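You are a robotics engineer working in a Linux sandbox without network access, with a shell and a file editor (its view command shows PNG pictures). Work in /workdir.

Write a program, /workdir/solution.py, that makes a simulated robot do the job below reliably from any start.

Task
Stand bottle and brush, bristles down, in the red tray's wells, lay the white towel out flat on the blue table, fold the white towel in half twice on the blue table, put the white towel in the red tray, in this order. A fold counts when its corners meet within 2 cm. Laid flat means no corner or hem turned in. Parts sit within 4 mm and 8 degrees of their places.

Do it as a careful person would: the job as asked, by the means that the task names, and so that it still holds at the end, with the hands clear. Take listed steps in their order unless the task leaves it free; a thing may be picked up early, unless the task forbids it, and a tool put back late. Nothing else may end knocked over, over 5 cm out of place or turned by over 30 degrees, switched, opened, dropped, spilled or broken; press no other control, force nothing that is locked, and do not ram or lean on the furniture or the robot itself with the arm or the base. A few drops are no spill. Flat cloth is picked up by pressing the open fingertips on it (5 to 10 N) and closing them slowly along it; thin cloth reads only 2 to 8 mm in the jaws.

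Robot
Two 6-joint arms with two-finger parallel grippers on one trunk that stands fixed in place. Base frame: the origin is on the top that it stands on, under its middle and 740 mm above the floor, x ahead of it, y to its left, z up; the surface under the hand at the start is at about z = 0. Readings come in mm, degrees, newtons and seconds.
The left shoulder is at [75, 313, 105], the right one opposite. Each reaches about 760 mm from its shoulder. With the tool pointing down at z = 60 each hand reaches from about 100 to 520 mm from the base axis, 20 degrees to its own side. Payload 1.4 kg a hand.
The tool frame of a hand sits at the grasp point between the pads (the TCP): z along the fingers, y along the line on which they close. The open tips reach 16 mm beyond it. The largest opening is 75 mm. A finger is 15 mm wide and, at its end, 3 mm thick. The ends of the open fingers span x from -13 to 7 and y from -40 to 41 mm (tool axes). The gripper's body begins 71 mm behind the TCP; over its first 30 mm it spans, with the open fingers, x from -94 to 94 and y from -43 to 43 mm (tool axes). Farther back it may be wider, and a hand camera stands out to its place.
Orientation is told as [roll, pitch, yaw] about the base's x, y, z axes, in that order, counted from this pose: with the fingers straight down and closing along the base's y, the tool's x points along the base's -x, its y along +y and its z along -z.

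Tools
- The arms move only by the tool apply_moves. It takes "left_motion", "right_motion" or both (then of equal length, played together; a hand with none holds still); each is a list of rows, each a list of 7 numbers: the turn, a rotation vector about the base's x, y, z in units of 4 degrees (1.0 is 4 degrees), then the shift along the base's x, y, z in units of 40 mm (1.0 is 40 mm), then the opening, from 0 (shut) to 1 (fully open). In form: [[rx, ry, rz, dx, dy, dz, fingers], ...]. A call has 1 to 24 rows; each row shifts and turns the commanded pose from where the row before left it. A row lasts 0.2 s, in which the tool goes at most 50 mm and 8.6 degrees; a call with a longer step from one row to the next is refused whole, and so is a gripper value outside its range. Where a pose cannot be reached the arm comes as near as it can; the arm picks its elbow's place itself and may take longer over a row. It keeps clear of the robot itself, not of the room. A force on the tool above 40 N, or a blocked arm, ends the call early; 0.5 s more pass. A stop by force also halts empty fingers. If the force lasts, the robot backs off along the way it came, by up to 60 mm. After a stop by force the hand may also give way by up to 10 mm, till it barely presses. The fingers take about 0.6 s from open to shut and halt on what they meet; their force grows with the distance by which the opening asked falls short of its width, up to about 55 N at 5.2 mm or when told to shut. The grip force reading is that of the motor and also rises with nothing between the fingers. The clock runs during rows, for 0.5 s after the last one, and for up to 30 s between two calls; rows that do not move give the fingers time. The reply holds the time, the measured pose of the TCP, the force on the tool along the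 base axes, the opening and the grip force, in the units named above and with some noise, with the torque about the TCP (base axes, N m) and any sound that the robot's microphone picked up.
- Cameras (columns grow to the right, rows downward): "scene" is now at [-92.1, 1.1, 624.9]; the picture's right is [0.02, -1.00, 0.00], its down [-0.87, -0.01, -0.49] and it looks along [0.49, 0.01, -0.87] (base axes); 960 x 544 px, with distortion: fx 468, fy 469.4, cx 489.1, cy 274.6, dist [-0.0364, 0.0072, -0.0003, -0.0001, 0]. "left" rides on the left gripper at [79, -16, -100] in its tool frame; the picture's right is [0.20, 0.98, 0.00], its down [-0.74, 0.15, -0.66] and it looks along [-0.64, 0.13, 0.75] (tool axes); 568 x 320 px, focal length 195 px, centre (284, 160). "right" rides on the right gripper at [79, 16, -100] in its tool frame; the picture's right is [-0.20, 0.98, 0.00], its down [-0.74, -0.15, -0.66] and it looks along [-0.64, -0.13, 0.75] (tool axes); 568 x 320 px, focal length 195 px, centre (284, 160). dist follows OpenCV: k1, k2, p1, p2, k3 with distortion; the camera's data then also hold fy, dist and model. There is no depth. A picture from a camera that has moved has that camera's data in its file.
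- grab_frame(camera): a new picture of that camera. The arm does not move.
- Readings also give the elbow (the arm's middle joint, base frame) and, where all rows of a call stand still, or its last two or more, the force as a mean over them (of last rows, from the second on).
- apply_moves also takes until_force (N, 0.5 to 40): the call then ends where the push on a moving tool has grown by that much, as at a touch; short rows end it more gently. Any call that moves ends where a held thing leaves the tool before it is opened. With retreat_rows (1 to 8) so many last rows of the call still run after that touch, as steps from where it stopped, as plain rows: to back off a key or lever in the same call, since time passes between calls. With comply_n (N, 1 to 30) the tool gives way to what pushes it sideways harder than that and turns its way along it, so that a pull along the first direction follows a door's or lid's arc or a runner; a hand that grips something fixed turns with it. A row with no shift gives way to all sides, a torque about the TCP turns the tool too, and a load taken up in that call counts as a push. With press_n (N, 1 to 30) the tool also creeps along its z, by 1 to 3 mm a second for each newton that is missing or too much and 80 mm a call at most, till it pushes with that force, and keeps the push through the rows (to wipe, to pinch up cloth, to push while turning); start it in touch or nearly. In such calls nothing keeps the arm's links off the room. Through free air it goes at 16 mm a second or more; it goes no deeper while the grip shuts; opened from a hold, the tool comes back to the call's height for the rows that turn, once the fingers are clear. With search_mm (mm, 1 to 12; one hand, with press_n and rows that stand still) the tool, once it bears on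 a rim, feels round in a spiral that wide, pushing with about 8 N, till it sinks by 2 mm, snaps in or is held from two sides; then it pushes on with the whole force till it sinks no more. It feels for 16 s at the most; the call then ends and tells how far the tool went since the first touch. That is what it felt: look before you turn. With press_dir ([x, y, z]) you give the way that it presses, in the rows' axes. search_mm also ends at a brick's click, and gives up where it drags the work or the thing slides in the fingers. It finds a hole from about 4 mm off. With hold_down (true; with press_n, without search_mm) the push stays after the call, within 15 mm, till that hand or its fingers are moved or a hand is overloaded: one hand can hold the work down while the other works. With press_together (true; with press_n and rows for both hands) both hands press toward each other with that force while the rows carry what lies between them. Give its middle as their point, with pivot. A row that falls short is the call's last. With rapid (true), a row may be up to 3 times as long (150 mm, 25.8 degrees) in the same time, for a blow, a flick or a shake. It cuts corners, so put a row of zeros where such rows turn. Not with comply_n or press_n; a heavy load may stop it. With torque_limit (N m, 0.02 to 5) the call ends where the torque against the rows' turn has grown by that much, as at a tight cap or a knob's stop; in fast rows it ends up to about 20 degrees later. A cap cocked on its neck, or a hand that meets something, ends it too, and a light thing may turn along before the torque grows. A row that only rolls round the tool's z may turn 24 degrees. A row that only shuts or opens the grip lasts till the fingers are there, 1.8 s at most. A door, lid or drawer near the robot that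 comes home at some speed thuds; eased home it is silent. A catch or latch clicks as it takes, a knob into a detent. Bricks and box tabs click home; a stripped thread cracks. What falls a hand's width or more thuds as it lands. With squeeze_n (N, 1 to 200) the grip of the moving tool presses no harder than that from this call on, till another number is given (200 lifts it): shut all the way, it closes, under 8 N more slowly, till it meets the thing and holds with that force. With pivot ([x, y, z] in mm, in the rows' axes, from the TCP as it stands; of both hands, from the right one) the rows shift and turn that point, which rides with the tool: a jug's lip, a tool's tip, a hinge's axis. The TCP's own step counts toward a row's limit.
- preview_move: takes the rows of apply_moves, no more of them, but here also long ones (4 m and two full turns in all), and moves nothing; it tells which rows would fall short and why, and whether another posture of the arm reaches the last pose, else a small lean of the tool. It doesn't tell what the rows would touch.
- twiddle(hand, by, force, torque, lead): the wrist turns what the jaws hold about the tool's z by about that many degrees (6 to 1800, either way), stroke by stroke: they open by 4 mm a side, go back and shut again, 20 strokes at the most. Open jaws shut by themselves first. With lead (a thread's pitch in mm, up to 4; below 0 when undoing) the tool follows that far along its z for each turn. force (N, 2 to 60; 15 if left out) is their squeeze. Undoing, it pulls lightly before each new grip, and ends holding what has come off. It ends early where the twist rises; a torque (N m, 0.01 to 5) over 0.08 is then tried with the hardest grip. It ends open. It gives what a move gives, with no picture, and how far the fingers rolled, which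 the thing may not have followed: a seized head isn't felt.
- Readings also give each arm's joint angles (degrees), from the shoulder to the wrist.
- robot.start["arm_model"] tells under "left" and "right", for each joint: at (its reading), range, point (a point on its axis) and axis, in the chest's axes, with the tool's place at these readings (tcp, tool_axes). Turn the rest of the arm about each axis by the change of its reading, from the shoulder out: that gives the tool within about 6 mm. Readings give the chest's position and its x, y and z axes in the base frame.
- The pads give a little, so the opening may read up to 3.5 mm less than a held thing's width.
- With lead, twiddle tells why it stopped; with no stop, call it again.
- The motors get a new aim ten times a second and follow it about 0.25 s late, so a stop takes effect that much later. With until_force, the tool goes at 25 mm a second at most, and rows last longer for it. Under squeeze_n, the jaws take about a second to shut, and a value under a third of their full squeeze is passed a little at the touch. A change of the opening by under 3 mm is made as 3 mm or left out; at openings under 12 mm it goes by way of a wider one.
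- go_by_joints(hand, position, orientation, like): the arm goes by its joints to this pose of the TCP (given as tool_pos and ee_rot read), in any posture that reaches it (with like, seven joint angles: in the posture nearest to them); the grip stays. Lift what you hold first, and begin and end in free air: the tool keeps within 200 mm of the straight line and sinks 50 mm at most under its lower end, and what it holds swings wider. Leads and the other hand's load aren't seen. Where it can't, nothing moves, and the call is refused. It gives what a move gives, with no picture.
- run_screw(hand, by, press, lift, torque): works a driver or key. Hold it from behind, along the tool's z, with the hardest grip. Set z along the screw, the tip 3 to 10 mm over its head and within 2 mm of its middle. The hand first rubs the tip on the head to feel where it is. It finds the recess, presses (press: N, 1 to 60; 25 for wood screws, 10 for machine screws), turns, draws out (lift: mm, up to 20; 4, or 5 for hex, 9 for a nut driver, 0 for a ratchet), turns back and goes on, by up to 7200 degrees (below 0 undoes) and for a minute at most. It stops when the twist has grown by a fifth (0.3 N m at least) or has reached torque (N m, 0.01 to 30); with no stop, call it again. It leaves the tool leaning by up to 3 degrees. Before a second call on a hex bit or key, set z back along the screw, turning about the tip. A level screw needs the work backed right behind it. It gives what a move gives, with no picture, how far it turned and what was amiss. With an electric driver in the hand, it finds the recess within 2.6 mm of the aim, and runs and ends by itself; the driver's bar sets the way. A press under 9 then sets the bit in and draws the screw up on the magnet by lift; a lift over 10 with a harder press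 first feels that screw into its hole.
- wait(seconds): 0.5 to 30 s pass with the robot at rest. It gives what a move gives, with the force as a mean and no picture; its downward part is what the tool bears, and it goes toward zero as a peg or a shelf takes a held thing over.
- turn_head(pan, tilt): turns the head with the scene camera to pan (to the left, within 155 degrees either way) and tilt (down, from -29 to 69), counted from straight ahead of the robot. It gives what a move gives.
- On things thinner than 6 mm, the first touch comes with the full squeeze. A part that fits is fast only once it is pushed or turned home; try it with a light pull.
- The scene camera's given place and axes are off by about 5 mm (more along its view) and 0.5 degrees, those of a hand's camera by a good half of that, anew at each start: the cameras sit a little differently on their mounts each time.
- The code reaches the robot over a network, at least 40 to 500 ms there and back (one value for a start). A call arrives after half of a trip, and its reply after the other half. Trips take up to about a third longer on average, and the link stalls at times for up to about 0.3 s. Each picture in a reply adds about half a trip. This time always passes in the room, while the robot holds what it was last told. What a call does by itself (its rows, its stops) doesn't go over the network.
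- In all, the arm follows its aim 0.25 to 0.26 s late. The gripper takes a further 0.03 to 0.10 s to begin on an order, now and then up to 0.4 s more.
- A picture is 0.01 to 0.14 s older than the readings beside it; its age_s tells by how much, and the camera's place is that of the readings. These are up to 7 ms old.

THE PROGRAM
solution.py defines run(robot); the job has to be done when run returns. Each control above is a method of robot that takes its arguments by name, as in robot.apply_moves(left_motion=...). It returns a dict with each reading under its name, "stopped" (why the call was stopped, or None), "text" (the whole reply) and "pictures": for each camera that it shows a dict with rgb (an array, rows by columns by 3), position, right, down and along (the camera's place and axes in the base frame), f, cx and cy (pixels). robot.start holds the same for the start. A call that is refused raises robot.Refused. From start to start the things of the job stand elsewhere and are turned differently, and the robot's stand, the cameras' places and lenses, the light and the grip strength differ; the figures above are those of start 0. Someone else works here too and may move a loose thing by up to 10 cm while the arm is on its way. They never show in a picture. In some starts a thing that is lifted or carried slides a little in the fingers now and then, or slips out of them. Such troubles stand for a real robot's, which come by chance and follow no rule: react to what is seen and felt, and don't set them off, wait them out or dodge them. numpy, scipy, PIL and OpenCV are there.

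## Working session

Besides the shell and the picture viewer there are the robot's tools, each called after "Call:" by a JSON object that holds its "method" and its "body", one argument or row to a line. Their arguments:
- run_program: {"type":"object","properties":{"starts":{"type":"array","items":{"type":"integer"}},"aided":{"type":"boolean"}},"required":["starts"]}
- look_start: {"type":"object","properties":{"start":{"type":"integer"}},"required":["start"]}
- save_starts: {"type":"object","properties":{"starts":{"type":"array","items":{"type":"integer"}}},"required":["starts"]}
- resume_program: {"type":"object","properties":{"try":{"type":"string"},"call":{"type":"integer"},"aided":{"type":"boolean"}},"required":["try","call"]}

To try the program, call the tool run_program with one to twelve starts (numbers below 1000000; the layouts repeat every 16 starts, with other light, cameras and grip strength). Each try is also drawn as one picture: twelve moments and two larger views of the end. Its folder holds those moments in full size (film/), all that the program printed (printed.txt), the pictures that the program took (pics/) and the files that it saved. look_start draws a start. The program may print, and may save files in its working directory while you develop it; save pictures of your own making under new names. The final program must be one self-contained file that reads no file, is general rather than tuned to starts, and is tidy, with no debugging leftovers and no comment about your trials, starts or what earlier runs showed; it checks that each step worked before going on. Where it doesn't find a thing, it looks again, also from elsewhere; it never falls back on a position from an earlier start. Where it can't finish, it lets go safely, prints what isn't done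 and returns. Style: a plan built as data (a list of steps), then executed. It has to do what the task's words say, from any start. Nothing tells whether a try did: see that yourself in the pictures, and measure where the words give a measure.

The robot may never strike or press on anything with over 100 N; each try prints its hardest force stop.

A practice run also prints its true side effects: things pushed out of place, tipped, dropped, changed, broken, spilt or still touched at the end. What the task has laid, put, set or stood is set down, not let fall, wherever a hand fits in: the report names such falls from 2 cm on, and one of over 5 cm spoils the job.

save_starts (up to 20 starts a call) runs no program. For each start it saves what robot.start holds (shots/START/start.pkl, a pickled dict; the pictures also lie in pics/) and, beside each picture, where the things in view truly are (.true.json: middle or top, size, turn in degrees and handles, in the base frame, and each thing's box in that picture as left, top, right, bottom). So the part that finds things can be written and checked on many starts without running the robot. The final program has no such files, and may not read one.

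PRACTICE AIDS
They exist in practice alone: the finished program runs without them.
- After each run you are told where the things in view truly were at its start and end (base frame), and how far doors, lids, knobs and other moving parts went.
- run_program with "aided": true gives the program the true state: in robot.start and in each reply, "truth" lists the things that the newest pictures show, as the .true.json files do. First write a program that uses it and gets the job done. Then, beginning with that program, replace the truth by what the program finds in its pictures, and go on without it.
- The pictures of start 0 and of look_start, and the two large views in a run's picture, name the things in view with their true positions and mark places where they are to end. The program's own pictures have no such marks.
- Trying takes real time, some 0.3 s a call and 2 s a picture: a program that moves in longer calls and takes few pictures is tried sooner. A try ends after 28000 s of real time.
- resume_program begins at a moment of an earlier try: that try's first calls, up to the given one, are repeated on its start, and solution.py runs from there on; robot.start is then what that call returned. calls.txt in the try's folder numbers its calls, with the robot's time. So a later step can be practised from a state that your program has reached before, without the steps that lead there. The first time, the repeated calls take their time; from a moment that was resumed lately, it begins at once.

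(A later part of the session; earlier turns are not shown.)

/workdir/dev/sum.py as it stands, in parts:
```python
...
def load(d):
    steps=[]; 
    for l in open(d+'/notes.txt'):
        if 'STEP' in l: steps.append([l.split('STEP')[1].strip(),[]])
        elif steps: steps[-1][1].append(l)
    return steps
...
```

Call:
{"method": "run_program", "body": {
  "starts": [111,112,113,114,115,116,117,118,119,121,123,126],
  "aided": true
}}

```text
start 111: the program ran to its end; ended at 514 s after 294 calls; force stops 0; side effects: none; picture: runs/048_start111/film.png
truly, at the start (base frame, mm): green spotter bottle middle [537.0, 229.0, 62.0], turned -44.0 degrees; tamping brush middle [499.0, 307.0, 53.0], turned 177.0 degrees; white towel middle [246.0, -147.0, 9.0], its own corners [[295.0, -226.0, 9.0], [380.0, 56.0, 18.0], [83.0, -69.0, 3.0], [165.0, -348.0, 3.0]], 67% lying open; blue table top [265.0, 110.0, 0.0], turned -90.0 degrees; red tray top [265.0, 268.0, 4.0], turned 90.0 degrees; red tray middle [265.0, 300.0, 18.0], turned 90.0 degrees; red carpet disc middle [291.0, -470.0, 24.0], turned 90.0 degrees; disc stand middle [210.0, -470.0, 9.0], turned 90.0 degrees; green carpet disc middle [183.0, -470.0, 24.0], turned 90.0 degrees; collecting vial middle [300.0, -565.0, 28.0], turned 90.0 degrees; collecting vial middle [248.0, -565.0, 28.0], turned 90.0 degrees; yellow carpet disc middle [129.0, -470.0, 24.0], turned 90.0 degrees; collecting vial middle [196.0, -565.0, 28.0], turned 90.0 degrees; collecting vial middle [144.0, -565.0, 28.0], turned 90.0 degrees
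truly, at the end (base frame, mm): green spotter bottle middle [221.0, 432.0, 66.0], turned -52.0 degrees; tamping brush middle [310.0, 431.0, 57.0], turned -90.0 degrees; white towel middle [270.0, 263.0, 17.0], its own corners [[347.0, 159.0, 14.0], [349.0, 163.0, 7.0], [351.0, 178.0, 24.0], [349.0, 181.0, 18.0]], 26% lying open; blue table top [265.0, 110.0, 0.0], turned -90.0 degrees; red tray top [265.0, 268.0, 4.0], turned 90.0 degrees; leaflet middle [-109.0, -770.0, 133.0], turned 90.0 degrees; white extractor lid middle [65.0, -645.0, 21.0], turned 90.0 degrees; residue extractor middle [222.0, -760.0, 46.0], turned 90.0 degrees; collecting vial middle [144.0, -565.0, 28.0], turned 90.0 degrees; collecting vial middle [196.0, -565.0, 28.0], turned 90.0 degrees; collecting vial middle [248.0, -565.0, 28.0], turned 90.0 degrees; yellow carpet disc middle [129.0, -470.0, 24.0], turned 90.0 degrees; green carpet disc middle [183.0, -470.0, 24.0], turned 90.0 degrees; collecting vial middle [300.0, -565.0, 28.0], turned 90.0 degrees; disc stand middle [210.0, -470.0, 9.0], turned 90.0 degrees; blue carpet disc middle [237.0, -470.0, 24.0], turned 90.0 degrees
check failed: lay the towel out flat

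start 112: the program ran to its end; ended at 407 s after 254 calls; force stops 0; side effects: none; picture: runs/048_start112/film.png
truly, at the start (base frame, mm): green spotter bottle middle [471.0, 396.0, 62.0], turned 180.0 degrees; tamping brush middle [511.0, 201.0, 53.0], turned -144.0 degrees; white towel middle [343.0, -215.0, 9.0], its own corners [[350.0, -307.0, 9.0], [555.0, -96.0, 18.0], [234.0, -71.0, 3.0], [179.0, -355.0, 3.0]], 67% lying open; blue table top [265.0, 10.0, 0.0], turned -90.0 degrees; red tray top [265.0, 168.0, 4.0], turned 90.0 degrees; red tray middle [265.0, 200.0, 18.0], turned 90.0 degrees; red carpet disc middle [291.0, -570.0, 24.0], turned 90.0 degrees; blue carpet disc middle [237.0, -570.0, 24.0], turned 90.0 degrees; clear press plate middle [255.0, 830.0, 20.0], turned 90.0 degrees; disc stand middle [210.0, -570.0, 9.0], turned 90.0 degrees; clear press plate middle [165.0, 830.0, 20.0], turned 90.0 degrees; green carpet disc middle [183.0, -570.0, 24.0], turned 90.0 degrees; plate board middle [165.0, 830.0, 9.0], turned 90.0 degrees; clear press plate middle [75.0, 830.0, 20.0], turned 90.0 degrees; collecting vial middle [300.0, -665.0, 28.0], turned 90.0 degrees; yellow carpet disc middle [129.0, -570.0, 24.0], turned 90.0 degrees
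truly, at the end (base frame, mm): green spotter bottle middle [221.0, 331.0, 66.0], turned -149.0 degrees; tamping brush middle [311.0, 331.0, 57.0], turned -90.0 degrees; white towel middle [252.0, 170.0, 16.0], its own corners [[328.0, 68.0, 12.0], [327.0, 76.0, 7.0], [329.0, 80.0, 24.0], [327.0, 72.0, 18.0]], 27% lying open; blue table top [265.0, 10.0, 0.0], turned -90.0 degrees; red tray top [265.0, 168.0, 4.0], turned 90.0 degrees; white extractor lid middle [65.0, -745.0, 21.0], turned 90.0 degrees; leaflet middle [-109.0, -870.0, 133.0], turned 90.0 degrees; collecting vial middle [144.0, -665.0, 28.0], turned 90.0 degrees; clear press plate middle [75.0, 830.0, 20.0], turned 90.0 degrees; collecting vial middle [196.0, -665.0, 28.0], turned 90.0 degrees; residue extractor middle [222.0, -860.0, 46.0], turned 90.0 degrees; yellow carpet disc middle [129.0, -570.0, 24.0], turned 90.0 degrees; plate board middle [165.0, 830.0, 9.0], turned 90.0 degrees; collecting vial middle [248.0, -665.0, 28.0], turned 90.0 degrees; green carpet disc middle [183.0, -570.0, 24.0], turned 90.0 degrees; disc stand middle [210.0, -570.0, 9.0], turned 90.0 degrees

start 113: the program ran to its end; ended at 214 s after 132 calls; force stops 0; side effects: none; picture: runs/048_start113/film.png
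truly, at the start (base frame, mm): green spotter bottle middle [452.0, 267.0, 62.0], turned 42.0 degrees; tamping brush middle [479.0, 104.0, 53.0], turned 165.0 degrees; white towel middle [327.0, -183.0, 9.0], its own corners [[318.0, -276.0, 9.0], [557.0, -104.0, 18.0], [245.0, -23.0, 3.0], [141.0, -293.0, 3.0]], 67% lying open; blue table top [265.0, 10.0, 0.0], turned -90.0 degrees; red tray top [265.0, 168.0, 4.0], turned 90.0 degrees; red tray middle [265.0, 200.0, 18.0], turned 90.0 degrees; red carpet disc middle [291.0, -570.0, 24.0], turned 90.0 degrees; blue carpet disc middle [237.0, -570.0, 24.0], turned 90.0 degrees; disc stand middle [210.0, -570.0, 9.0], turned 90.0 degrees; green carpet disc middle [183.0, -570.0, 24.0], turned 90.0 degrees; clear press plate middle [255.0, 830.0, 20.0], turned 90.0 degrees; clear press plate middle [165.0, 830.0, 20.0], turned 90.0 degrees; plate board middle [165.0, 830.0, 9.0], turned 90.0 degrees; collecting vial middle [300.0, -665.0, 28.0], turned 90.0 degrees; yellow carpet disc middle [129.0, -570.0, 24.0], turned 90.0 degrees; collecting vial middle [248.0, -665.0, 28.0], turned 90.0 degrees
truly, at the end (base frame, mm): green spotter bottle middle [219.0, 331.0, 66.0], turned 3.0 degrees; tamping brush middle [462.0, 105.0, 12.0], turned 3.0 degrees; white towel middle [327.0, -183.0, 9.0], its own corners [[318.0, -276.0, 9.0], [557.0, -104.0, 18.0], [245.0, -23.0, 3.0], [141.0, -293.0, 3.0]], 67% lying open; blue table top [265.0, 10.0, 0.0], turned -90.0 degrees; red tray top [265.0, 167.0, 4.0], turned 90.0 degrees; clear press plate middle [75.0, 830.0, 20.0], turned 90.0 degrees; plate board middle [165.0, 830.0, 9.0], turned 90.0 degrees
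stand the brush in its well: the tray is not where it was
check failed: stand the brush in its well
stand the brush in its well: the brush is no longer there
check failed: stand the brush in its well
stand the brush in its well: the brush is no longer there
check failed: stand the brush in its well
stand the brush in its well: the brush is no longer there
check failed: stand the brush in its well
stand the brush in its well: the brush is no longer there
check failed: stand the brush in its well
Not done: stand the brush in its well; lay the towel out flat; fold the towel in half; draw the folded towel in line with the tray; fold the towel in half again; put the towel in the tray

start 114: the program ran to its end; ended at 423 s after 295 calls; force stops 0; side effects: none; picture: runs/048_start114/film.png
truly, at the start (base frame, mm): green spotter bottle middle [456.0, 115.0, 62.0], turned 118.0 degrees; tamping brush middle [476.0, 297.0, 53.0], turned 25.0 degrees; white towel middle [354.0, -200.0, 9.0], its own corners [[397.0, -282.0, 9.0], [503.0, -8.0, 18.0], [198.0, -110.0, 3.0], [258.0, -394.0, 3.0]], 67% lying open; blue table top [265.0, 10.0, 0.0], turned -90.0 degrees; red tray top [265.0, 168.0, 4.0], turned 90.0 degrees; red tray middle [265.0, 200.0, 18.0], turned 90.0 degrees; red carpet disc middle [291.0, -570.0, 24.0], turned 90.0 degrees; blue carpet disc middle [237.0, -570.0, 24.0], turned 90.0 degrees; disc stand middle [210.0, -570.0, 9.0], turned 90.0 degrees; green carpet disc middle [183.0, -570.0, 24.0], turned 90.0 degrees; collecting vial middle [300.0, -665.0, 28.0], turned 90.0 degrees; yellow carpet disc middle [129.0, -570.0, 24.0], turned 90.0 degrees; collecting vial middle [248.0, -665.0, 28.0], turned 90.0 degrees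; collecting vial middle [196.0, -665.0, 28.0], turned 90.0 degrees
truly, at the end (base frame, mm): green spotter bottle middle [220.0, 331.0, 66.0], turned 98.0 degrees; tamping brush middle [311.0, 331.0, 57.0], turned 90.0 degrees; white towel middle [256.0, 164.0, 17.0], its own corners [[325.0, 54.0, 16.0], [321.0, 51.0, 7.0], [320.0, 72.0, 25.0], [314.0, 59.0, 19.0]], 26% lying open; blue table top [265.0, 10.0, 0.0], turned -90.0 degrees; red tray top [265.0, 168.0, 4.0], turned 90.0 degrees; white extractor lid middle [65.0, -745.0, 21.0], turned 90.0 degrees; collecting vial middle [144.0, -665.0, 28.0], turned 90.0 degrees; leaflet middle [-109.0, -870.0, 133.0], turned 90.0 degrees; collecting vial middle [196.0, -665.0, 28.0], turned 90.0 degrees; clear press plate middle [75.0, 830.0, 20.0], turned 90.0 degrees; yellow carpet disc middle [129.0, -570.0, 24.0], turned 90.0 degrees; residue extractor middle [222.0, -860.0, 46.0], turned 90.0 degrees; collecting vial middle [248.0, -665.0, 28.0], turned 90.0 degrees; green carpet disc middle [183.0, -570.0, 24.0], turned 90.0 degrees; plate board middle [165.0, 830.0, 9.0], turned 90.0 degrees; disc stand middle [210.0, -570.0, 9.0], turned 90.0 degrees
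check failed: lay the towel out flat

start 115: the program ran to its end; ended at 645 s after 420 calls; force stops 0; side effects: none; picture: runs/048_start115/film.png
truly, at the start (base frame, mm): green spotter bottle middle [426.0, 75.0, 62.0], turned -162.0 degrees; tamping brush middle [414.0, 279.0, 53.0], turned -138.0 degrees; white towel middle [285.0, -236.0, 9.0], its own corners [[341.0, -310.0, 9.0], [401.0, -22.0, 18.0], [116.0, -173.0, 3.0], [222.0, -443.0, 3.0]], 67% lying open; blue table top [265.0, 10.0, 0.0], turned -90.0 degrees; red tray top [265.0, 168.0, 4.0], turned 90.0 degrees; red tray middle [265.0, 200.0, 18.0], turned 90.0 degrees; red carpet disc middle [291.0, -570.0, 24.0], turned 90.0 degrees; blue carpet disc middle [237.0, -570.0, 24.0], turned 90.0 degrees; disc stand middle [210.0, -570.0, 9.0], turned 90.0 degrees; green carpet disc middle [183.0, -570.0, 24.0], turned 90.0 degrees; collecting vial middle [300.0, -665.0, 28.0], turned 90.0 degrees; yellow carpet disc middle [129.0, -570.0, 24.0], turned 90.0 degrees; collecting vial middle [248.0, -665.0, 28.0], turned 90.0 degrees; collecting vial middle [196.0, -665.0, 28.0], turned 90.0 degrees
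truly, at the end (base frame, mm): green spotter bottle middle [220.0, 331.0, 66.0], turned -175.0 degrees; tamping brush middle [311.0, 331.0, 57.0], turned -90.0 degrees; white towel middle [250.0, 172.0, 17.0], its own corners [[331.0, 77.0, 7.0], [323.0, 71.0, 13.0], [328.0, 81.0, 20.0], [337.0, 90.0, 28.0]], 26% lying open; blue table top [265.0, 10.0, 0.0], turned -90.0 degrees; red tray top [265.0, 168.0, 4.0], turned 90.0 degrees; white extractor lid middle [65.0, -745.0, 21.0], turned 90.0 degrees; collecting vial middle [144.0, -665.0, 28.0], turned 90.0 degrees; leaflet middle [-109.0, -870.0, 133.0], turned 90.0 degrees; collecting vial middle [196.0, -665.0, 28.0], turned 90.0 degrees; yellow carpet disc middle [129.0, -570.0, 24.0], turned 90.0 degrees; residue extractor middle [222.0, -860.0, 46.0], turned 90.0 degrees; collecting vial middle [248.0, -665.0, 28.0], turned 90.0 degrees; green carpet disc middle [183.0, -570.0, 24.0], turned 90.0 degrees; disc stand middle [210.0, -570.0, 9.0], turned 90.0 degrees; blue carpet disc middle [237.0, -570.0, 24.0], turned 90.0 degrees; collecting vial middle [300.0, -665.0, 28.0], turned 90.0 degrees
check failed: lay the towel out flat
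check failed: lay the towel out flat
check failed: lay the towel out flat
check failed: lay the towel out flat
check failed: lay the towel out flat
check failed: lay the towel out flat

start 116: the program ran to its end; ended at 411 s after 282 calls; force stops 0; side effects: none; picture: runs/048_start116/film.png
truly, at the start (base frame, mm): green spotter bottle middle [413.0, 335.0, 62.0], turned -110.0 degrees; tamping brush middle [459.0, 2.0, 53.0], turned 8.0 degrees; white towel middle [270.0, -149.0, 9.0], its own corners [[302.0, -236.0, 9.0], [442.0, 22.0, 19.0], [127.0, -39.0, 3.0], [149.0, -328.0, 3.0]], 67% lying open; blue table top [265.0, 10.0, 0.0], turned -90.0 degrees; red tray top [265.0, 168.0, 4.0], turned 90.0 degrees; red tray middle [265.0, 200.0, 18.0], turned 90.0 degrees; red carpet disc middle [291.0, -570.0, 24.0], turned 90.0 degrees; blue carpet disc middle [237.0, -570.0, 24.0], turned 90.0 degrees; disc stand middle [210.0, -570.0, 9.0], turned 90.0 degrees; green carpet disc middle [183.0, -570.0, 24.0], turned 90.0 degrees; clear press plate middle [255.0, 830.0, 20.0], turned 90.0 degrees; clear press plate middle [165.0, 830.0, 20.0], turned 90.0 degrees; plate board middle [165.0, 830.0, 9.0], turned 90.0 degrees; collecting vial middle [300.0, -665.0, 28.0], turned 90.0 degrees; yellow carpet disc middle [129.0, -570.0, 24.0], turned 90.0 degrees; collecting vial middle [248.0, -665.0, 28.0], turned 90.0 degrees
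truly, at the end (base frame, mm): green spotter bottle middle [221.0, 331.0, 66.0], turned -73.0 degrees; tamping brush middle [310.0, 331.0, 57.0], turned 89.0 degrees; white towel middle [249.0, 178.0, 17.0], its own corners [[321.0, 75.0, 12.0], [320.0, 77.0, 7.0], [329.0, 93.0, 24.0], [326.0, 82.0, 18.0]], 27% lying open; blue table top [265.0, 10.0, 0.0], turned -90.0 degrees; red tray top [265.0, 168.0, 4.0], turned 90.0 degrees; white extractor lid middle [65.0, -745.0, 21.0], turned 90.0 degrees; leaflet middle [-109.0, -870.0, 133.0], turned 90.0 degrees; collecting vial middle [144.0, -665.0, 28.0], turned 90.0 degrees; collecting vial middle [196.0, -665.0, 28.0], turned 90.0 degrees; residue extractor middle [222.0, -860.0, 46.0], turned 90.0 degrees; yellow carpet disc middle [129.0, -570.0, 24.0], turned 90.0 degrees; collecting vial middle [248.0, -665.0, 28.0], turned 90.0 degrees; plate board middle [165.0, 830.0, 9.0], turned 90.0 degrees; green carpet disc middle [183.0, -570.0, 24.0], turned 90.0 degrees; disc stand middle [210.0, -570.0, 9.0], turned 90.0 degrees; blue carpet disc middle [237.0, -570.0, 24.0], turned 90.0 degrees
check failed: lay the towel out flat

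start 117: the program ran to its end; ended at 391 s after 265 calls; force stops 0; side effects: none; picture: runs/048_start117/film.png
truly, at the start (base frame, mm): green spotter bottle middle [493.0, -15.0, 62.0], turned -85.0 degrees; tamping brush middle [527.0, 221.0, 53.0], turned -32.0 degrees; white towel middle [319.0, -284.0, 9.0], its own corners [[321.0, -377.0, 9.0], [538.0, -178.0, 18.0], [219.0, -135.0, 3.0], [147.0, -416.0, 3.0]], 67% lying open; blue table top [265.0, -40.0, 0.0], turned -90.0 degrees; red tray top [265.0, 118.0, 4.0], turned 90.0 degrees; red tray middle [265.0, 150.0, 18.0], turned 90.0 degrees; red carpet disc middle [291.0, -620.0, 24.0], turned 90.0 degrees; blue carpet disc middle [237.0, -620.0, 24.0], turned 90.0 degrees; disc stand middle [210.0, -620.0, 9.0], turned 90.0 degrees; green carpet disc middle [183.0, -620.0, 24.0], turned 90.0 degrees; yellow carpet disc middle [129.0, -620.0, 24.0], turned 90.0 degrees; collecting vial middle [300.0, -715.0, 28.0], turned 90.0 degrees
truly, at the end (base frame, mm): green spotter bottle middle [220.0, 281.0, 66.0], turned -111.0 degrees; tamping brush middle [310.0, 281.0, 57.0], turned -90.0 degrees; white towel middle [249.0, 119.0, 17.0], its own corners [[318.0, 14.0, 13.0], [316.0, 22.0, 8.0], [320.0, 23.0, 30.0], [319.0, 16.0, 19.0]], 27% lying open; blue table top [265.0, -40.0, 0.0], turned -90.0 degrees; red tray top [265.0, 117.0, 4.0], turned 90.0 degrees; white extractor lid middle [65.0, -795.0, 21.0], turned 90.0 degrees; collecting vial middle [144.0, -715.0, 28.0], turned 90.0 degrees; leaflet middle [-109.0, -920.0, 133.0], turned 90.0 degrees; collecting vial middle [196.0, -715.0, 28.0], turned 90.0 degrees; yellow carpet disc middle [129.0, -620.0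, 24.0], turned 90.0 degrees; plate board middle [165.0, 780.0, 9.0], turned 90.0 degrees; green carpet disc middle [183.0, -620.0, 24.0], turned 90.0 degrees; collecting vial middle [248.0, -715.0, 28.0], turned 90.0 degrees; residue extractor middle [222.0, -910.0, 46.0], turned 90.0 degrees; disc stand middle [210.0, -620.0, 9.0], turned 90.0 degrees; clear press plate middle [255.0, 780.0, 20.0], turned 90.0 degrees

start 118: the program ran to its end; ended at 511 s after 356 calls; force stops 0; side effects: none; picture: runs/048_start118/film.png
truly, at the start (base frame, mm): green spotter bottle middle [431.0, 157.0, 62.0], turned 112.0 degrees; tamping brush middle [498.0, 232.0, 53.0], turned -131.0 degrees; white towel middle [336.0, -199.0, 9.0], its own corners [[324.0, -291.0, 9.0], [569.0, -129.0, 18.0], [260.0, -36.0, 3.0], [146.0, -302.0, 3.0]], 67% lying open; blue table top [265.0, 10.0, 0.0], turned -90.0 degrees; red tray top [265.0, 168.0, 4.0], turned 90.0 degrees; red tray middle [265.0, 200.0, 18.0], turned 90.0 degrees; red carpet disc middle [291.0, -570.0, 24.0], turned 90.0 degrees; blue carpet disc middle [237.0, -570.0, 24.0], turned 90.0 degrees; disc stand middle [210.0, -570.0, 9.0], turned 90.0 degrees; green carpet disc middle [183.0, -570.0, 24.0], turned 90.0 degrees; collecting vial middle [300.0, -665.0, 28.0], turned 90.0 degrees; yellow carpet disc middle [129.0, -570.0, 24.0], turned 90.0 degrees; collecting vial middle [248.0, -665.0, 28.0], turned 90.0 degrees; collecting vial middle [196.0, -665.0, 28.0], turned 90.0 degrees
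truly, at the end (base frame, mm): green spotter bottle middle [220.0, 330.0, 66.0], turned 53.0 degrees; tamping brush middle [309.0, 330.0, 57.0], turned -89.0 degrees; white towel middle [273.0, 173.0, 16.0], its own corners [[347.0, 68.0, 13.0], [346.0, 75.0, 7.0], [348.0, 84.0, 24.0], [352.0, 77.0, 18.0]], 27% lying open; blue table top [265.0, 10.0, 0.0], turned -90.0 degrees; red tray top [265.0, 167.0, 4.0], turned 90.0 degrees; white extractor lid middle [65.0, -745.0, 21.0], turned 90.0 degrees; leaflet middle [-109.0, -870.0, 133.0], turned 90.0 degrees; collecting vial middle [144.0, -665.0, 28.0], turned 90.0 degrees; collecting vial middle [196.0, -665.0, 28.0], turned 90.0 degrees; residue extractor middle [222.0, -860.0, 46.0], turned 90.0 degrees; yellow carpet disc middle [129.0, -570.0, 24.0], turned 90.0 degrees; plate board middle [165.0, 830.0, 9.0], turned 90.0 degrees; collecting vial middle [248.0, -665.0, 28.0], turned 90.0 degrees; green carpet disc middle [183.0, -570.0, 24.0], turned 90.0 degrees; disc stand middle [210.0, -570.0, 9.0], turned 90.0 degrees; blue carpet disc middle [237.0, -570.0, 24.0], turned 90.0 degrees
stand the bottle in its well: the bottle was stopped on its way
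check failed: stand the bottle in its well
stand the bottle in its well: the bottle was stopped on its way
check failed: stand the bottle in its well
stand the bottle in its well: the bottle was stopped on its way
check failed: stand the bottle in its well
stand the bottle in its well: the bottle was stopped on its way
check failed: stand the bottle in its well
check failed: lay the towel out flat

start 119: the program ran to its end; ended at 386 s after 265 calls; force stops 0; side effects: none; picture: runs/048_start119/film.png
truly, at the start (base frame, mm): green spotter bottle middle [450.0, 3.0, 62.0], turned 151.0 degrees; tamping brush middle [516.0, 230.0, 53.0], turned -33.0 degrees; white towel middle [265.0, -324.0, 9.0], its own corners [[280.0, -415.0, 9.0], [468.0, -189.0, 18.0], [146.0, -188.0, 3.0], [112.0, -476.0, 3.0]], 67% lying open; blue table top [265.0, -90.0, 0.0], turned -90.0 degrees; red tray top [265.0, 68.0, 4.0], turned 90.0 degrees; red tray middle [265.0, 100.0, 18.0], turned 90.0 degrees; red carpet disc middle [291.0, -670.0, 24.0], turned 90.0 degrees; blue carpet disc middle [237.0, -670.0, 24.0], turned 90.0 degrees; disc stand middle [210.0, -670.0, 9.0], turned 90.0 degrees; green carpet disc middle [183.0, -670.0, 24.0], turned 90.0 degrees
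truly, at the end (base frame, mm): green spotter bottle middle [219.0, 231.0, 66.0], turned 112.0 degrees; tamping brush middle [311.0, 231.0, 57.0], turned -91.0 degrees; white towel middle [258.0, 68.0, 16.0], its own corners [[334.0, -34.0, 12.0], [334.0, -25.0, 7.0], [341.0, -13.0, 29.0], [338.0, -27.0, 18.0]], 27% lying open; blue table top [265.0, -90.0, 0.0], turned -90.0 degrees; red tray top [265.0, 68.0, 4.0], turned 90.0 degrees; clear press plate middle [75.0, 730.0, 20.0], turned 90.0 degrees; white extractor lid middle [65.0, -845.0, 21.0], turned 90.0 degrees; collecting vial middle [144.0, -765.0, 28.0], turned 90.0 degrees; plate board middle [165.0, 730.0, 9.0], turned 90.0 degrees; yellow carpet disc middle [129.0, -670.0, 24.0], turned 90.0 degrees; collecting vial middle [196.0, -765.0, 28.0], turned 90.0 degrees; leaflet middle [-109.0, -970.0, 133.0], turned 90.0 degrees; green carpet disc middle [183.0, -670.0, 24.0], turned 90.0 degrees; clear press plate middle [255.0, 730.0, 20.0], turned 90.0 degrees; collecting vial middle [248.0, -765.0, 28.0], turned 90.0 degrees; disc stand middle [210.0, -670.0, 9.0], turned 90.0 degrees

start 121: the program ran to its end; ended at 155 s after 123 calls; force stops 0; side effects: none; picture: runs/048_start121/film.png
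truly, at the start (base frame, mm): green spotter bottle middle [423.0, 122.0, 62.0], turned -107.0 degrees; tamping brush middle [537.0, 190.0, 53.0], turned 138.0 degrees; white towel middle [300.0, -242.0, 9.0], its own corners [[330.0, -330.0, 9.0], [477.0, -75.0, 18.0], [160.0, -129.0, 3.0], [175.0, -418.0, 3.0]], 66% lying open; blue table top [265.0, 10.0, 0.0], turned -90.0 degrees; red tray top [265.0, 168.0, 4.0], turned 90.0 degrees; red tray middle [265.0, 200.0, 18.0], turned 90.0 degrees; red carpet disc middle [291.0, -570.0, 24.0], turned 90.0 degrees; blue carpet disc middle [237.0, -570.0, 24.0], turned 90.0 degrees; disc stand middle [210.0, -570.0, 9.0], turned 90.0 degrees; green carpet disc middle [183.0, -570.0, 24.0], turned 90.0 degrees; collecting vial middle [300.0, -665.0, 28.0], turned 90.0 degrees; yellow carpet disc middle [129.0, -570.0, 24.0], turned 90.0 degrees; collecting vial middle [248.0, -665.0, 28.0], turned 90.0 degrees; collecting vial middle [196.0, -665.0, 28.0], turned 90.0 degrees
truly, at the end (base frame, mm): green spotter bottle middle [221.0, 331.0, 66.0], turned -126.0 degrees; tamping brush middle [283.0, 333.0, 53.0], turned 88.0 degrees; white towel middle [300.0, -242.0, 9.0], its own corners [[330.0, -330.0, 9.0], [477.0, -75.0, 18.0], [160.0, -129.0, 3.0], [175.0, -418.0, 3.0]], 66% lying open; blue table top [265.0, 10.0, 0.0], turned -90.0 degrees; red tray top [265.0, 167.0, 4.0], turned 90.0 degrees
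stand the brush in its well: the brush was stopped on its way
check failed: stand the brush in its well
stand the brush in its well: the brush is not to be seen
check failed: stand the brush in its well
stand the brush in its well: the brush is not to be seen
check failed: stand the brush in its well
stand the brush in its well: the brush is not to be seen
check failed: stand the brush in its well
stand the brush in its well: the brush is not to be seen
check failed: stand the brush in its well
Not done: stand the brush in its well; lay the towel out flat; fold the towel in half; draw the folded towel in line with the tray; fold the towel in half again; put the towel in the tray

start 123: the program ran to its end; ended at 505 s after 350 calls; force stops 0; side effects: none; picture: runs/048_start123/film.png
truly, at the start (base frame, mm): green spotter bottle middle [423.0, 241.0, 62.0], turned -60.0 degrees; tamping brush middle [512.0, 304.0, 53.0], turned 76.0 degrees; white towel middle [294.0, -281.0, 9.0], its own corners [[349.0, -356.0, 9.0], [411.0, -68.0, 18.0], [125.0, -217.0, 3.0], [230.0, -487.0, 3.0]], 67% lying open; blue table top [265.0, -40.0, 0.0], turned -90.0 degrees; red tray top [265.0, 118.0, 4.0], turned 90.0 degrees; red tray middle [265.0, 150.0, 18.0], turned 90.0 degrees; red carpet disc middle [291.0, -620.0, 24.0], turned 90.0 degrees; blue carpet disc middle [237.0, -620.0, 24.0], turned 90.0 degrees; disc stand middle [210.0, -620.0, 9.0], turned 90.0 degrees; green carpet disc middle [183.0, -620.0, 24.0], turned 90.0 degrees; yellow carpet disc middle [129.0, -620.0, 24.0], turned 90.0 degrees; collecting vial middle [300.0, -715.0, 28.0], turned 90.0 degrees
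truly, at the end (base frame, mm): green spotter bottle middle [221.0, 281.0, 66.0], turned -24.0 degrees; tamping brush middle [310.0, 281.0, 57.0], turned 90.0 degrees; white towel middle [262.0, 113.0, 17.0], its own corners [[340.0, 13.0, 7.0], [325.0, 3.0, 12.0], [335.0, 18.0, 19.0], [332.0, 19.0, 27.0]], 26% lying open; blue table top [265.0, -40.0, 0.0], turned -90.0 degrees; red tray top [265.0, 118.0, 4.0], turned 90.0 degrees; white extractor lid middle [65.0, -795.0, 21.0], turned 90.0 degrees; collecting vial middle [144.0, -715.0, 28.0], turned 90.0 degrees; clear press plate middle [75.0, 780.0, 20.0], turned 90.0 degrees; leaflet middle [-109.0, -920.0, 133.0], turned 90.0 degrees; yellow carpet disc middle [129.0, -620.0, 24.0], turned 90.0 degrees; collecting vial middle [196.0, -715.0, 28.0], turned 90.0 degrees; plate board middle [165.0, 780.0, 9.0], turned 90.0 degrees; green carpet disc middle [183.0, -620.0, 24.0], turned 90.0 degrees; collecting vial middle [248.0, -715.0, 28.0], turned 90.0 degrees; clear press plate middle [255.0, 780.0, 20.0], turned 90.0 degrees; residue extractor middle [222.0, -910.0, 46.0], turned 90.0 degrees
stand the bottle in its well: the bottle was stopped on its way
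check failed: stand the bottle in its well
stand the bottle in its well: the bottle was stopped on its way
check failed: stand the bottle in its well
check failed: lay the towel out flat

start 126: the program ran to its end; ended at 127 s after 88 calls; force stops 0; side effects: kit tray tipped; kit tray is still touched; picture: runs/048_start126/film.png
truly, at the start (base frame, mm): green spotter bottle middle [414.0, 442.0, 62.0], turned -119.0 degrees; tamping brush middle [508.0, 315.0, 53.0], turned 20.0 degrees; white towel middle [238.0, -129.0, 9.0], its own corners [[279.0, -212.0, 9.0], [391.0, 60.0, 18.0], [83.0, -36.0, 3.0], [138.0, -321.0, 3.0]], 67% lying open; blue table top [265.0, 60.0, 0.0], turned -90.0 degrees; red tray top [265.0, 218.0, 4.0], turned 90.0 degrees; red carpet disc middle [291.0, -520.0, 24.0], turned 90.0 degrees; red tray middle [265.0, 250.0, 18.0], turned 90.0 degrees; blue carpet disc middle [237.0, -520.0, 24.0], turned 90.0 degrees; disc stand middle [210.0, -520.0, 9.0], turned 90.0 degrees; green carpet disc middle [183.0, -520.0, 24.0], turned 90.0 degrees; collecting vial middle [300.0, -615.0, 28.0], turned 90.0 degrees; yellow carpet disc middle [129.0, -520.0, 24.0], turned 90.0 degrees; collecting vial middle [248.0, -615.0, 28.0], turned 90.0 degrees; clear press plate middle [165.0, 880.0, 20.0], turned 90.0 degrees; clear press plate middle [255.0, 880.0, 20.0], turned 90.0 degrees; plate board middle [165.0, 880.0, 9.0], turned 90.0 degrees
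truly, at the end (base frame, mm): green spotter bottle middle [79.0, 438.0, 19.0], turned 35.0 degrees; tamping brush middle [508.0, 315.0, 53.0], turned 20.0 degrees; white towel middle [238.0, -129.0, 9.0], its own corners [[279.0, -212.0, 9.0], [391.0, 60.0, 18.0], [83.0, -36.0, 3.0], [138.0, -321.0, 3.0]], 67% lying open; blue table top [265.0, 60.0, 0.0], turned -90.0 degrees; red tray middle [137.0, 662.0, 318.0], turned 167.0 degrees
stand the bottle in its well: the bottle was stopped on its way
check failed: stand the bottle in its well
stand the bottle in its well: the bottle is not to be seen
check failed: stand the bottle in its well
stand the bottle in its well: the bottle is not to be seen
check failed: stand the bottle in its well
stand the bottle in its well: the bottle is not to be seen
check failed: stand the bottle in its well
stand the bottle in its well: the bottle is not to be seen
check failed: stand the bottle in its well
Not done: stand the bottle in its well; stand the brush in its well; lay the towel out flat; fold the towel in half; draw the folded towel in line with the tray; fold the towel in half again; put the towel in the tray
```

```bash
cd /workdir; for s in 113 118 121 123 126; do echo == $s; grep -E "CUT|trouble|quarter|STEP|look.*scene|seat" runs/048_start$s/notes.txt | awk '/STEP flatten/{exit} 1' | grep -v trouble | cut -c1-150 | uniq -f3 | head -22; done; echo; sed -n '18,60p' runs/048_start126/calls.txt | cut -c1-110
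```

```text
== 113
   0.0 STEP <lambda>
   4.9 look 000 scene  [452.0, 267.0, 62.0] yaw 42.0 tilt 0
  28.3 quarter [2.02]
  32.7 seat bottle 0 False 47.8 [  3.  -16.3 -14.2] [ 0.8 -2.5  0. ] 0.0
  35.5 seat bottle 1 False 34.5 [-1.4 -0.7 -0.9] [ 1.1 -1.7  0. ] 0.0
  55.7 look 007 scene  [219.0, 331.0, 66.0] yaw 3.0 tilt 0
  55.7 STEP <lambda>
  55.7 look 008 scene  [479.0, 104.0, 53.0] yaw 165.0 tilt 0
  89.5 quarter [3.56, 2.71]
  94.1 seat brush 0 False 42.8 [ -0.1  39.1 -15. ] [-3.7 -2.5  0. ] 6.0
  97.1 seat brush 1 False 27.7 [  1.3 -62.6   0.1] [-2.5 -3.5  0. ] 0.2
 121.1 look 018 scene  [462.0, 105.0, 12.0] yaw 3.0 tilt 92
 121.1 STEP <lambda>
 121.1 look 019 scene  [462.0, 105.0, 12.0] yaw 3.0 tilt 92
 142.3 STEP <lambda>
 142.3 look 023 scene  [462.0, 105.0, 12.0] yaw 3.0 tilt 92
 165.5 STEP <lambda>
 165.5 look 027 scene  [462.0, 105.0, 12.0] yaw 3.0 tilt 92
 188.8 STEP <lambda>
 188.8 look 031 scene  [462.0, 105.0, 12.0] yaw 3.0 tilt 92
 211.4 STEP end
 211.4 look 035 scene  [462.0, 105.0, 12.0] yaw 3.0 tilt 92
== 118
   0.0 STEP <lambda>
   4.7 look 000 scene  [431.0, 157.0, 62.0] yaw 112.0 tilt 0
  18.2 quarter [1.36]
  20.8 CUT L [405.1, 179.9, 107.2] [2.7, -19.7, -27.1] F[0.5, 1.2, -0.6] o0.4 g0.1 stopped in row 5 (left hand): the held thing left the tool; 
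  31.1 look 004 scene  [428.0, 161.0, 62.0] yaw 115.0 tilt 0
  31.1 STEP <lambda>
  31.1 look 005 scene  [428.0, 161.0, 62.0] yaw 115.0 tilt 0
  44.0 quarter [1.37]
  47.8 CUT L [214.2, 322.9, 107.8] [3.3, -20.2, -48.2] F[-0.3, 0.3, -0.4] o12.9 g0.0 stopped in row 14 (left hand): the held thing left the tool;
  63.3 look 009 scene  [276.0, 269.0, 66.0] yaw 98.0 tilt 0
  63.3 STEP <lambda>
  63.3 look 010 scene  [276.0, 269.0, 66.0] yaw 98.0 tilt 0
  82.2 quarter [1.83]
  85.0 CUT L [259.1, 286.5, 123.2] [3.4, -10.4, -23.5] F[0.3, -0.1, 0.0] o0.0 g5.3 stopped in row 6 (left hand): the held thing left the tool; 
  95.4 look 015 scene  [276.0, 271.0, 66.0] yaw 90.0 tilt 0
  95.4 STEP <lambda>
  95.4 look 016 scene  [276.0, 271.0, 66.0] yaw 90.0 tilt 0
 111.6 quarter [1.82]
 113.4 CUT L [273.7, 278.9, 122.1] [3.2, -9.5, -13.4] F[0.9, -1.4, 0.0] o21.1 g31.2 stopped in row 4 (left hand): the held thing left the tool; 
 114.9 CUT L [273.4, 278.7, 120.6] [3.2, -10.7, -13.4] F[-1.9, -1.0, 0.2] o21.1 g32.0 stopped in row 3 (left hand): the force on the tool changed 
 124.9 look 021 scene  [275.0, 276.0, 66.0] yaw 91.0 tilt 0
 124.9 STEP <lambda>
== 121
   0.0 STEP <lambda>
   4.7 look 000 scene  [423.0, 122.0, 62.0] yaw -107.0 tilt 0
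  25.1 quarter [1.95]
  29.2 seat bottle 0 False 47.2 [ -4.8  -3.7 -13.6] [-3.   3.8  0. ] 0.0
  32.4 seat bottle 1 False 33.6 [-0.6 -0.2 -0. ] [-2.8  3.4  0. ] 0.0
  48.0 look 007 scene  [221.0, 331.0, 66.0] yaw -126.0 tilt 0
  48.0 STEP <lambda>
  48.0 look 008 scene  [537.0, 190.0, 53.0] yaw 138.0 tilt 0
  77.6 quarter [3.11, 2.32]
  82.4 CUT L [312.3, 331.4, 124.5] [1.5, -21.1, -59.0] F[2.4, -0.1, 0.9] o0.0 g24.6 stopped in row 14 (left hand): the held thing left the tool;
  95.1 look 015 scene  [283.0, 333.0, 53.0] yaw 88.0 tilt 49
  95.1 STEP <lambda>
  95.1 look 016 scene  [283.0, 333.0, 53.0] yaw 88.0 tilt 49
 108.5 STEP <lambda>
 108.5 look 021 scene  [283.0, 333.0, 53.0] yaw 88.0 tilt 49
 123.1 STEP <lambda>
 123.1 look 026 scene  [283.0, 333.0, 53.0] yaw 88.0 tilt 49
 137.9 STEP <lambda>
 137.9 look 031 scene  [283.0, 333.0, 53.0] yaw 88.0 tilt 49
 152.6 STEP end
 152.6 look 036 scene  [283.0, 333.0, 53.0] yaw 88.0 tilt 49
== 123
   0.0 STEP <lambda>
   4.7 look 000 scene  [423.0, 241.0, 62.0] yaw -60.0 tilt 0
  22.6 quarter [1.77]
  26.1 CUT L [336.0, 256.6, 123.2] [1.6, -20.2, 6.3] F[-0.1, 1.0, 0.1] o0.0 g32.6 stopped in row 7 (left hand): the held thing left the tool; 
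  35.5 look 005 scene  [396.0, 248.0, 62.0] yaw -49.0 tilt 0
  35.5 STEP <lambda>
  35.5 look 006 scene  [396.0, 248.0, 62.0] yaw -49.0 tilt 0
  55.0 quarter [1.97]
  57.8 CUT L [368.7, 253.7, 119.4] [2.1, -20.1, -3.2] F[0.4, -1.7, 0.5] o0.0 g27.6 stopped in row 5 (left hand): the held thing left the tool; 
  67.0 look 012 scene  [394.0, 256.0, 62.0] yaw -60.0 tilt 0
  67.0 STEP <lambda>
  67.0 look 013 scene  [394.0, 256.0, 62.0] yaw -60.0 tilt 0
  83.0 quarter [1.27]
  86.6 seat bottle 0 False 43.3 [10.3  2.5 -9.7] [-2.4  0.3  0. ] 0.0
  88.6 seat bottle 1 False 33.5 [-0.7  0.4  0.1] [-2.6  0.9  0. ] 0.0
 103.0 look 020 scene  [221.0, 281.0, 66.0] yaw -24.0 tilt 0
 103.0 STEP <lambda>
 103.0 look 021 scene  [512.0, 304.0, 53.0] yaw 76.0 tilt 0
 125.9 quarter [2.77, 2.02]
 129.3 seat brush 0 False 41.9 [  7.3   2.3 -14.1] [ 0.8 -0.8  0. ] 3.8
 133.9 seat brush 1 False 27.7 [-1.5  0.6  0.1] [ 0.8 -0.6  0. ] 0.8
 154.0 look 029 scene  [310.0, 281.0, 57.0] yaw 90.0 tilt 0
== 126
   0.0 STEP <lambda>
   4.8 look 000 scene  [414.0, 442.0, 62.0] yaw -119.0 tilt 0
  35.1 quarter [2.06]
  39.4 CUT L [218.0, 388.5, 111.9] [-5.5, -20.6, 66.0] F[2.5, 1.3, 2.7] o2.6 g0.0 stopped in row 12 (left hand): the held thing left the tool;
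  57.7 look 006 scene  [79.0, 437.0, 19.0] yaw 35.0 tilt 90
  57.7 STEP <lambda>
  57.7 look 007 scene  [79.0, 437.0, 19.0] yaw 35.0 tilt 90
  73.3 look 011 scene  [79.0, 438.0, 19.0] yaw 35.0 tilt 90
  73.3 STEP <lambda>
  73.3 look 012 scene  [79.0, 438.0, 19.0] yaw 35.0 tilt 90
  90.1 STEP <lambda>
  90.1 look 017 scene  [79.0, 438.0, 19.0] yaw 35.0 tilt 90
 107.3 STEP <lambda>
 107.3 look 022 scene  [79.0, 438.0, 19.0] yaw 35.0 tilt 90
 124.5 STEP end
 124.5 look 027 scene  [79.0, 438.0, 19.0] yaw 35.0 tilt 90

18 25.6 s apply_moves
19 26.6 s apply_moves
20 27.7 s apply_moves
21 28.9 s apply_moves
22 29.9 s apply_moves
23 30.3 s grab_frame
24 31.8 s apply_moves
25 33.6 s apply_moves
26 35.1 s apply_moves
27 35.4 s grab_frame
28 39.4 s apply_moves
29 43.1 s apply_moves
30 49.4 s apply_moves
31 51.0 s apply_moves
32 52.4 s apply_moves
33 54.1 s apply_moves
34 57.7 s apply_moves
35 58.1 s grab_frame
36 58.8 s grab_frame
37 61.0 s turn_head
38 61.4 s grab_frame
39 63.9 s turn_head
40 64.3 s grab_frame
41 66.4 s turn_head
42 66.8 s grab_frame
43 68.8 s apply_moves
44 70.4 s apply_moves
45 71.7 s apply_moves
46 73.3 s apply_moves
47 74.8 s turn_head
48 75.1 s grab_frame
49 75.7 s grab_frame
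50 78.0 s turn_head
51 78.3 s grab_frame
52 80.8 s turn_head
53 81.2 s grab_frame
54 83.4 s turn_head
55 83.7 s grab_frame
56 85.6 s apply_moves
57 87.2 s apply_moves
58 88.5 s apply_moves
59 90.1 s apply_moves
60 91.7 s turn_head
```

View /workdir/runs/048_start126/film.png

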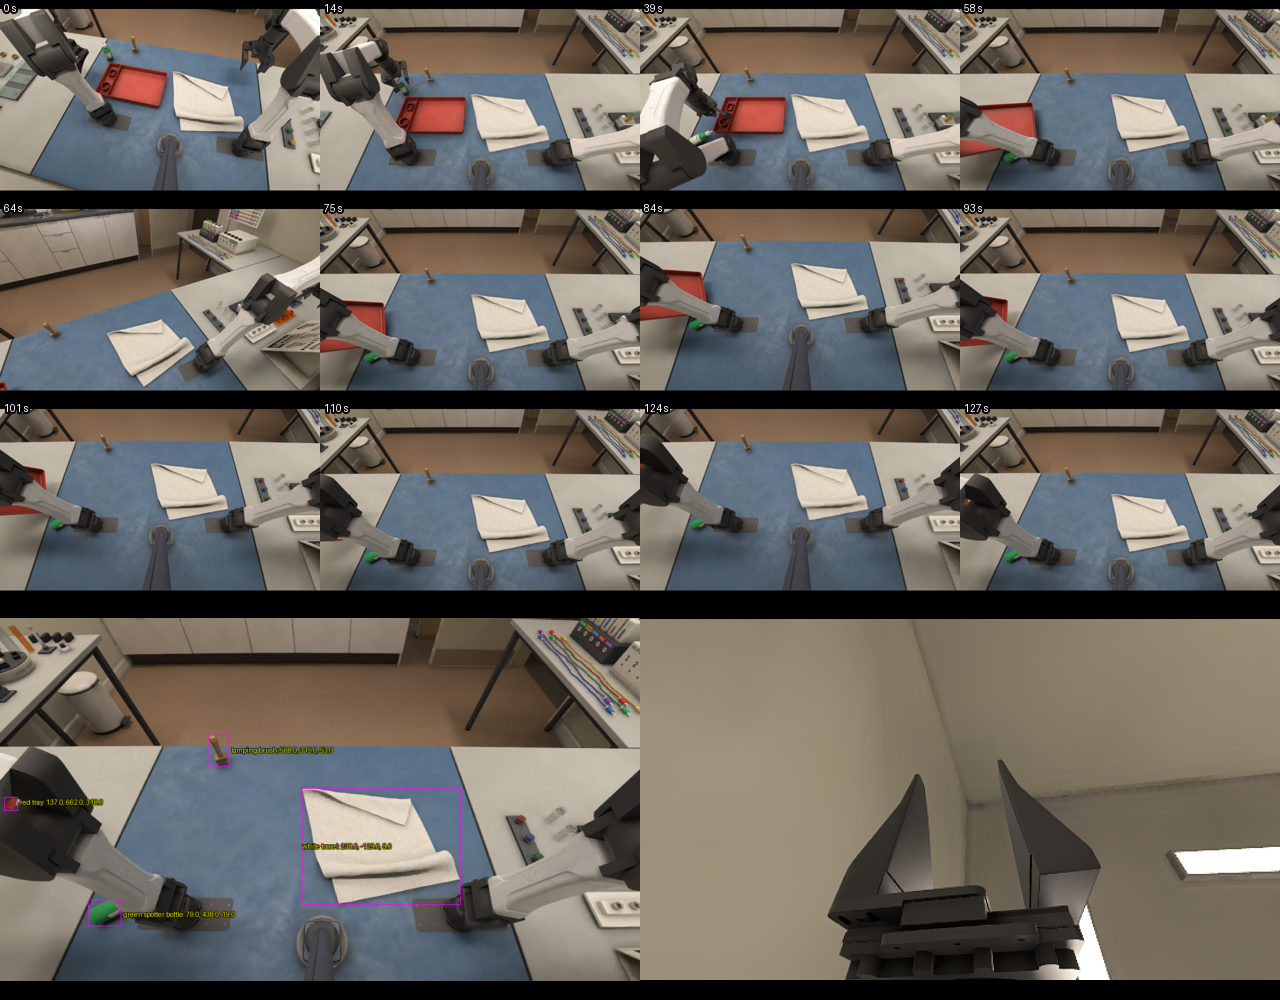

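```bash
cd /workdir && grep -c "left the tool" runs/*/notes.txt 2>/dev/null | grep -v ":0" | sed 's/runs.//; s/.notes.txt//' | tr '\n' ' '; echo; ls -d runs/0[2-4]* | sed 's/.*start//' | sort -n | uniq | wc -l; diff src_036/g_parts.py src/g_parts.py | head -40; python3 - <<'E'
import pickle,glob,numpy as np
for d in sorted(glob.glob('runs/04[478]_*')):
    L=pickle.load(open(d+'/log.pkl','rb'))
    o=[(n['left_opening'],n['left_finger_force']) for tag,c,p,n,t in L if c=='left' and 15<n['left_opening']<41 and n['left_finger_force']>5]
    print(d[5:].replace('_start',':'),o[0] if o else '',end=' | ')
E
```

```text
022_start6:2 028_start0:2 028_start11:1 028_start14:2 029_start11:2 030_start3:1 032_start32:1 032_start34:2 032_start37:4 032_start46:2 036_start49:4 036_start53:1 036_start62:4 036_start63:2 037_start55:4 041_start57:1 044_start82:2 044_start86:2 044_start94:2 047_start96:2 048_start118:8 048_start121:2 048_start123:4 048_start126:2 
97
151c151
<     rig, on_rim = cell.rig, False
---
>     rig, on_rim, presses = cell.rig, False, 0
153,154c153,154
<         if rig.opening("left") < 8:
<             raise Trouble(f"the {part.name} slipped from the fingers")
---
>         if rig.opening("left") < part.grip_width - 4:
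>             raise Trouble(f"the {part.name} has slipped in the fingers")
179c179,182
<             heights = [rig.position("left")[2]]
---
>             heights, presses = [rig.position("left")[2]], presses + 1
>             if presses > 2:
>                 rig.press(["left"], 5, rows=8, search_mm=5)
>                 NOTE('search', rig.now['text'][:400])
212c215,220
<     seat_part(cell, part, held)
---
>     try:
>         seat_part(cell, part, held)
>     except Trouble:
>         if rig.opening("left") > part.grip_width - 4:
>             rig.move({"left": path[-2::-1]}, pace=30)
>         raise
044:80 (36.7, 31.6) | 044:81 (36.8, 31.8) | 044:82 (36.8, 29.8) | 044:84 (36.7, 29.8) | 044:85 (36.8, 31.9) | 044:86 (37.0, 30.5) | 044:87 (36.7, 33.1) | 044:88 (36.6, 29.9) | 044:90 (36.9, 32.2) | 044:91 (36.6, 34.4) | 044:94 (36.5, 33.0) | 044:95 (36.8, 31.0) | 047:101 (36.6, 34.1) | 047:103 (36.6, 31.3) | 047:104 (36.6, 30.0) | 047:106 (36.8, 30.9) | 047:107 (36.6, 31.7) | 047:109 (36.6, 30.4) | 047:110 (36.7, 32.0) | 047:111 (36.8, 30.3) | 047:120 (36.7, 31.2) | 047:127 (36.8, 30.2) | 047:96 (36.9, 31.9) | 047:99 (36.6, 34.9) | 048:111 (36.8, 30.6) | 048:112 (36.8, 31.9) | 048:113 (36.6, 32.2) | 048:114 (36.8, 29.1) | 048:115 (36.7, 30.9) | 048:116 (36.6, 31.5) | 048:117 (36.7, 33.2) | 048:118 (36.6, 31.1) | 048:119 (36.5, 32.6) | 048:121 (36.5, 32.1) | 048:123 (36.8, 32.6) | 048:126 (36.5, 31.6) | 
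```

```bash
cd /workdir && for f in $(grep -l "left the tool" runs/0[2-4]*/notes.txt); do awk -v f=$f '/STEP/{st=$3} /look.*(left|scene)/{ if ($0 ~ /yaw/) k=($7+0>57 && $7+0<70)?"":""; } /in well/{w=$4} /CUT.*left the tool/{match($0,/o[0-9.]+ g[0-9.]+/); o=substr($0,RSTART,RLENGTH); match($0,/row [0-9]+ \([a-z]+/); print f, $1, st, w, o, substr($0,RSTART,RLENGTH)}' $f; done | sed 's/runs.//; s/.notes.txt//' | head -50; grep -E "look|seat" runs/048_start113/notes.txt | sed -n '9,24p' | cut -c1-110
```

```text
022_start6 32.8   o0.0 g0.0 row 8 (left
028_start0 1084.5 cycle  o2.7 g15.9 row 13 (right
028_start11 31.3   o0.0 g0.0 row 5 (left
028_start14 231.8 cycle  o0.0 g4.4 row 1 (right
029_start11 39.2 <lambda>  o21.3 g35.9 row 4 (left
030_start3 447.9 stow_towel brush o13.9 g6.2 row 1 (left
032_start32 700.3 pinch_trials brush o4.5 g0.9 row 10 (left
032_start34 30.6 <lambda>  o9.5 g0.0 row 15 (left
032_start37 225.4 pinch_trials brush o0.0 g0.0 row 1 (left
032_start37 261.8 pinch_trials brush o0.0 g13.9 row 1 (left
032_start46 1067.0 pinch_trials brush o2.3 g43.7 row 3 (right
032_start46 1260.7 pinch_trials brush o0.0 g0.1 row 3 (left
036_start49 339.8 flatten_towel brush o0.0 g43.2 row 5 (left
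036_start49 399.0 flatten_towel brush o0.0 g11.7 row 11 (left
036_start53 226.7 fold_away brush o0.0 g46.6 row 1 (left
036_start62 261.3 fold_away brush o0.0 g19.3 row 1 (right
036_start62 282.0 fold_away brush o0.0 g8.0 row 1 (right
036_start63 23.4 <lambda>  o0.0 g12.7 row 4 (left
037_start55 25.6 <lambda>  o21.4 g31.9 row 4 (left
037_start55 62.3 <lambda> bottle o7.8 g0.0 row 5 (left
041_start57 492.3 stow_towel  o12.7 g0.0 row 5 (left
044_start82 33.6 <lambda>  o20.8 g28.4 row 4 (left
044_start86 30.1 <lambda>  o0.0 g0.1 row 14 (left
044_start94 231.2 fold_away brush o0.0 g45.6 row 6 (left
047_start96 27.1 <lambda>  o0.0 g0.1 row 5 (left
048_start118 20.8 <lambda>  o0.4 g0.1 row 5 (left
048_start118 47.8 <lambda> bottle o12.9 g0.0 row 14 (left
048_start118 85.0 <lambda> bottle o0.0 g5.3 row 6 (left
048_start118 113.4 <lambda> bottle o21.1 g31.2 row 4 (left
048_start121 82.4 <lambda> bottle o0.0 g24.6 row 14 (left
048_start123 26.1 <lambda>  o0.0 g32.6 row 7 (left
048_start123 57.8 <lambda> bottle o0.0 g27.6 row 5 (left
048_start126 39.4 <lambda>  o2.6 g0.0 row 12 (left
  35.5 seat bottle 1 False 34.5 [-1.4 -0.7 -0.9] [ 1.1 -1.7  0. ] 0.0
  55.7 look 007 scene  [219.0, 331.0, 66.0] yaw 3.0 tilt 0
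  55.7 look 008 scene  [479.0, 104.0, 53.0] yaw 165.0 tilt 0
  62.8 look 009 left  [479.0, 104.0, 53.0] yaw 165.0 tilt 0
  68.2 look 010 left  [479.0, 104.0, 53.0] yaw 165.0 tilt 0
  73.5 look 011 left  [479.0, 104.0, 53.0] yaw 165.0 tilt 0
  79.0 look 012 left  [479.0, 104.0, 53.0] yaw 165.0 tilt 0
  84.3 look 013 left  [479.0, 104.0, 53.0] yaw 165.0 tilt 0
  89.5 look 014 left  [480.0, 104.0, 53.0] yaw 165.0 tilt 0
  94.1 look 015 left  [314.0, 351.0, 96.0] yaw 84.0 tilt 5
  94.1 seat brush 0 False 42.8 [ -0.1  39.1 -15. ] [-3.7 -2.5  0. ] 6.0
  97.1 look 016 left  [313.0, 390.0, 81.0] yaw 90.0 tilt 5
  97.1 seat brush 1 False 27.7 [  1.3 -62.6   0.1] [-2.5 -3.5  0. ] 0.2
 100.4 look 017 left  [313.0, 348.0, 88.0] yaw 90.0 tilt 31
 121.1 look 018 scene  [462.0, 105.0, 12.0] yaw 3.0 tilt 92
 121.1 look 019 scene  [462.0, 105.0, 12.0] yaw 3.0 tilt 92
```

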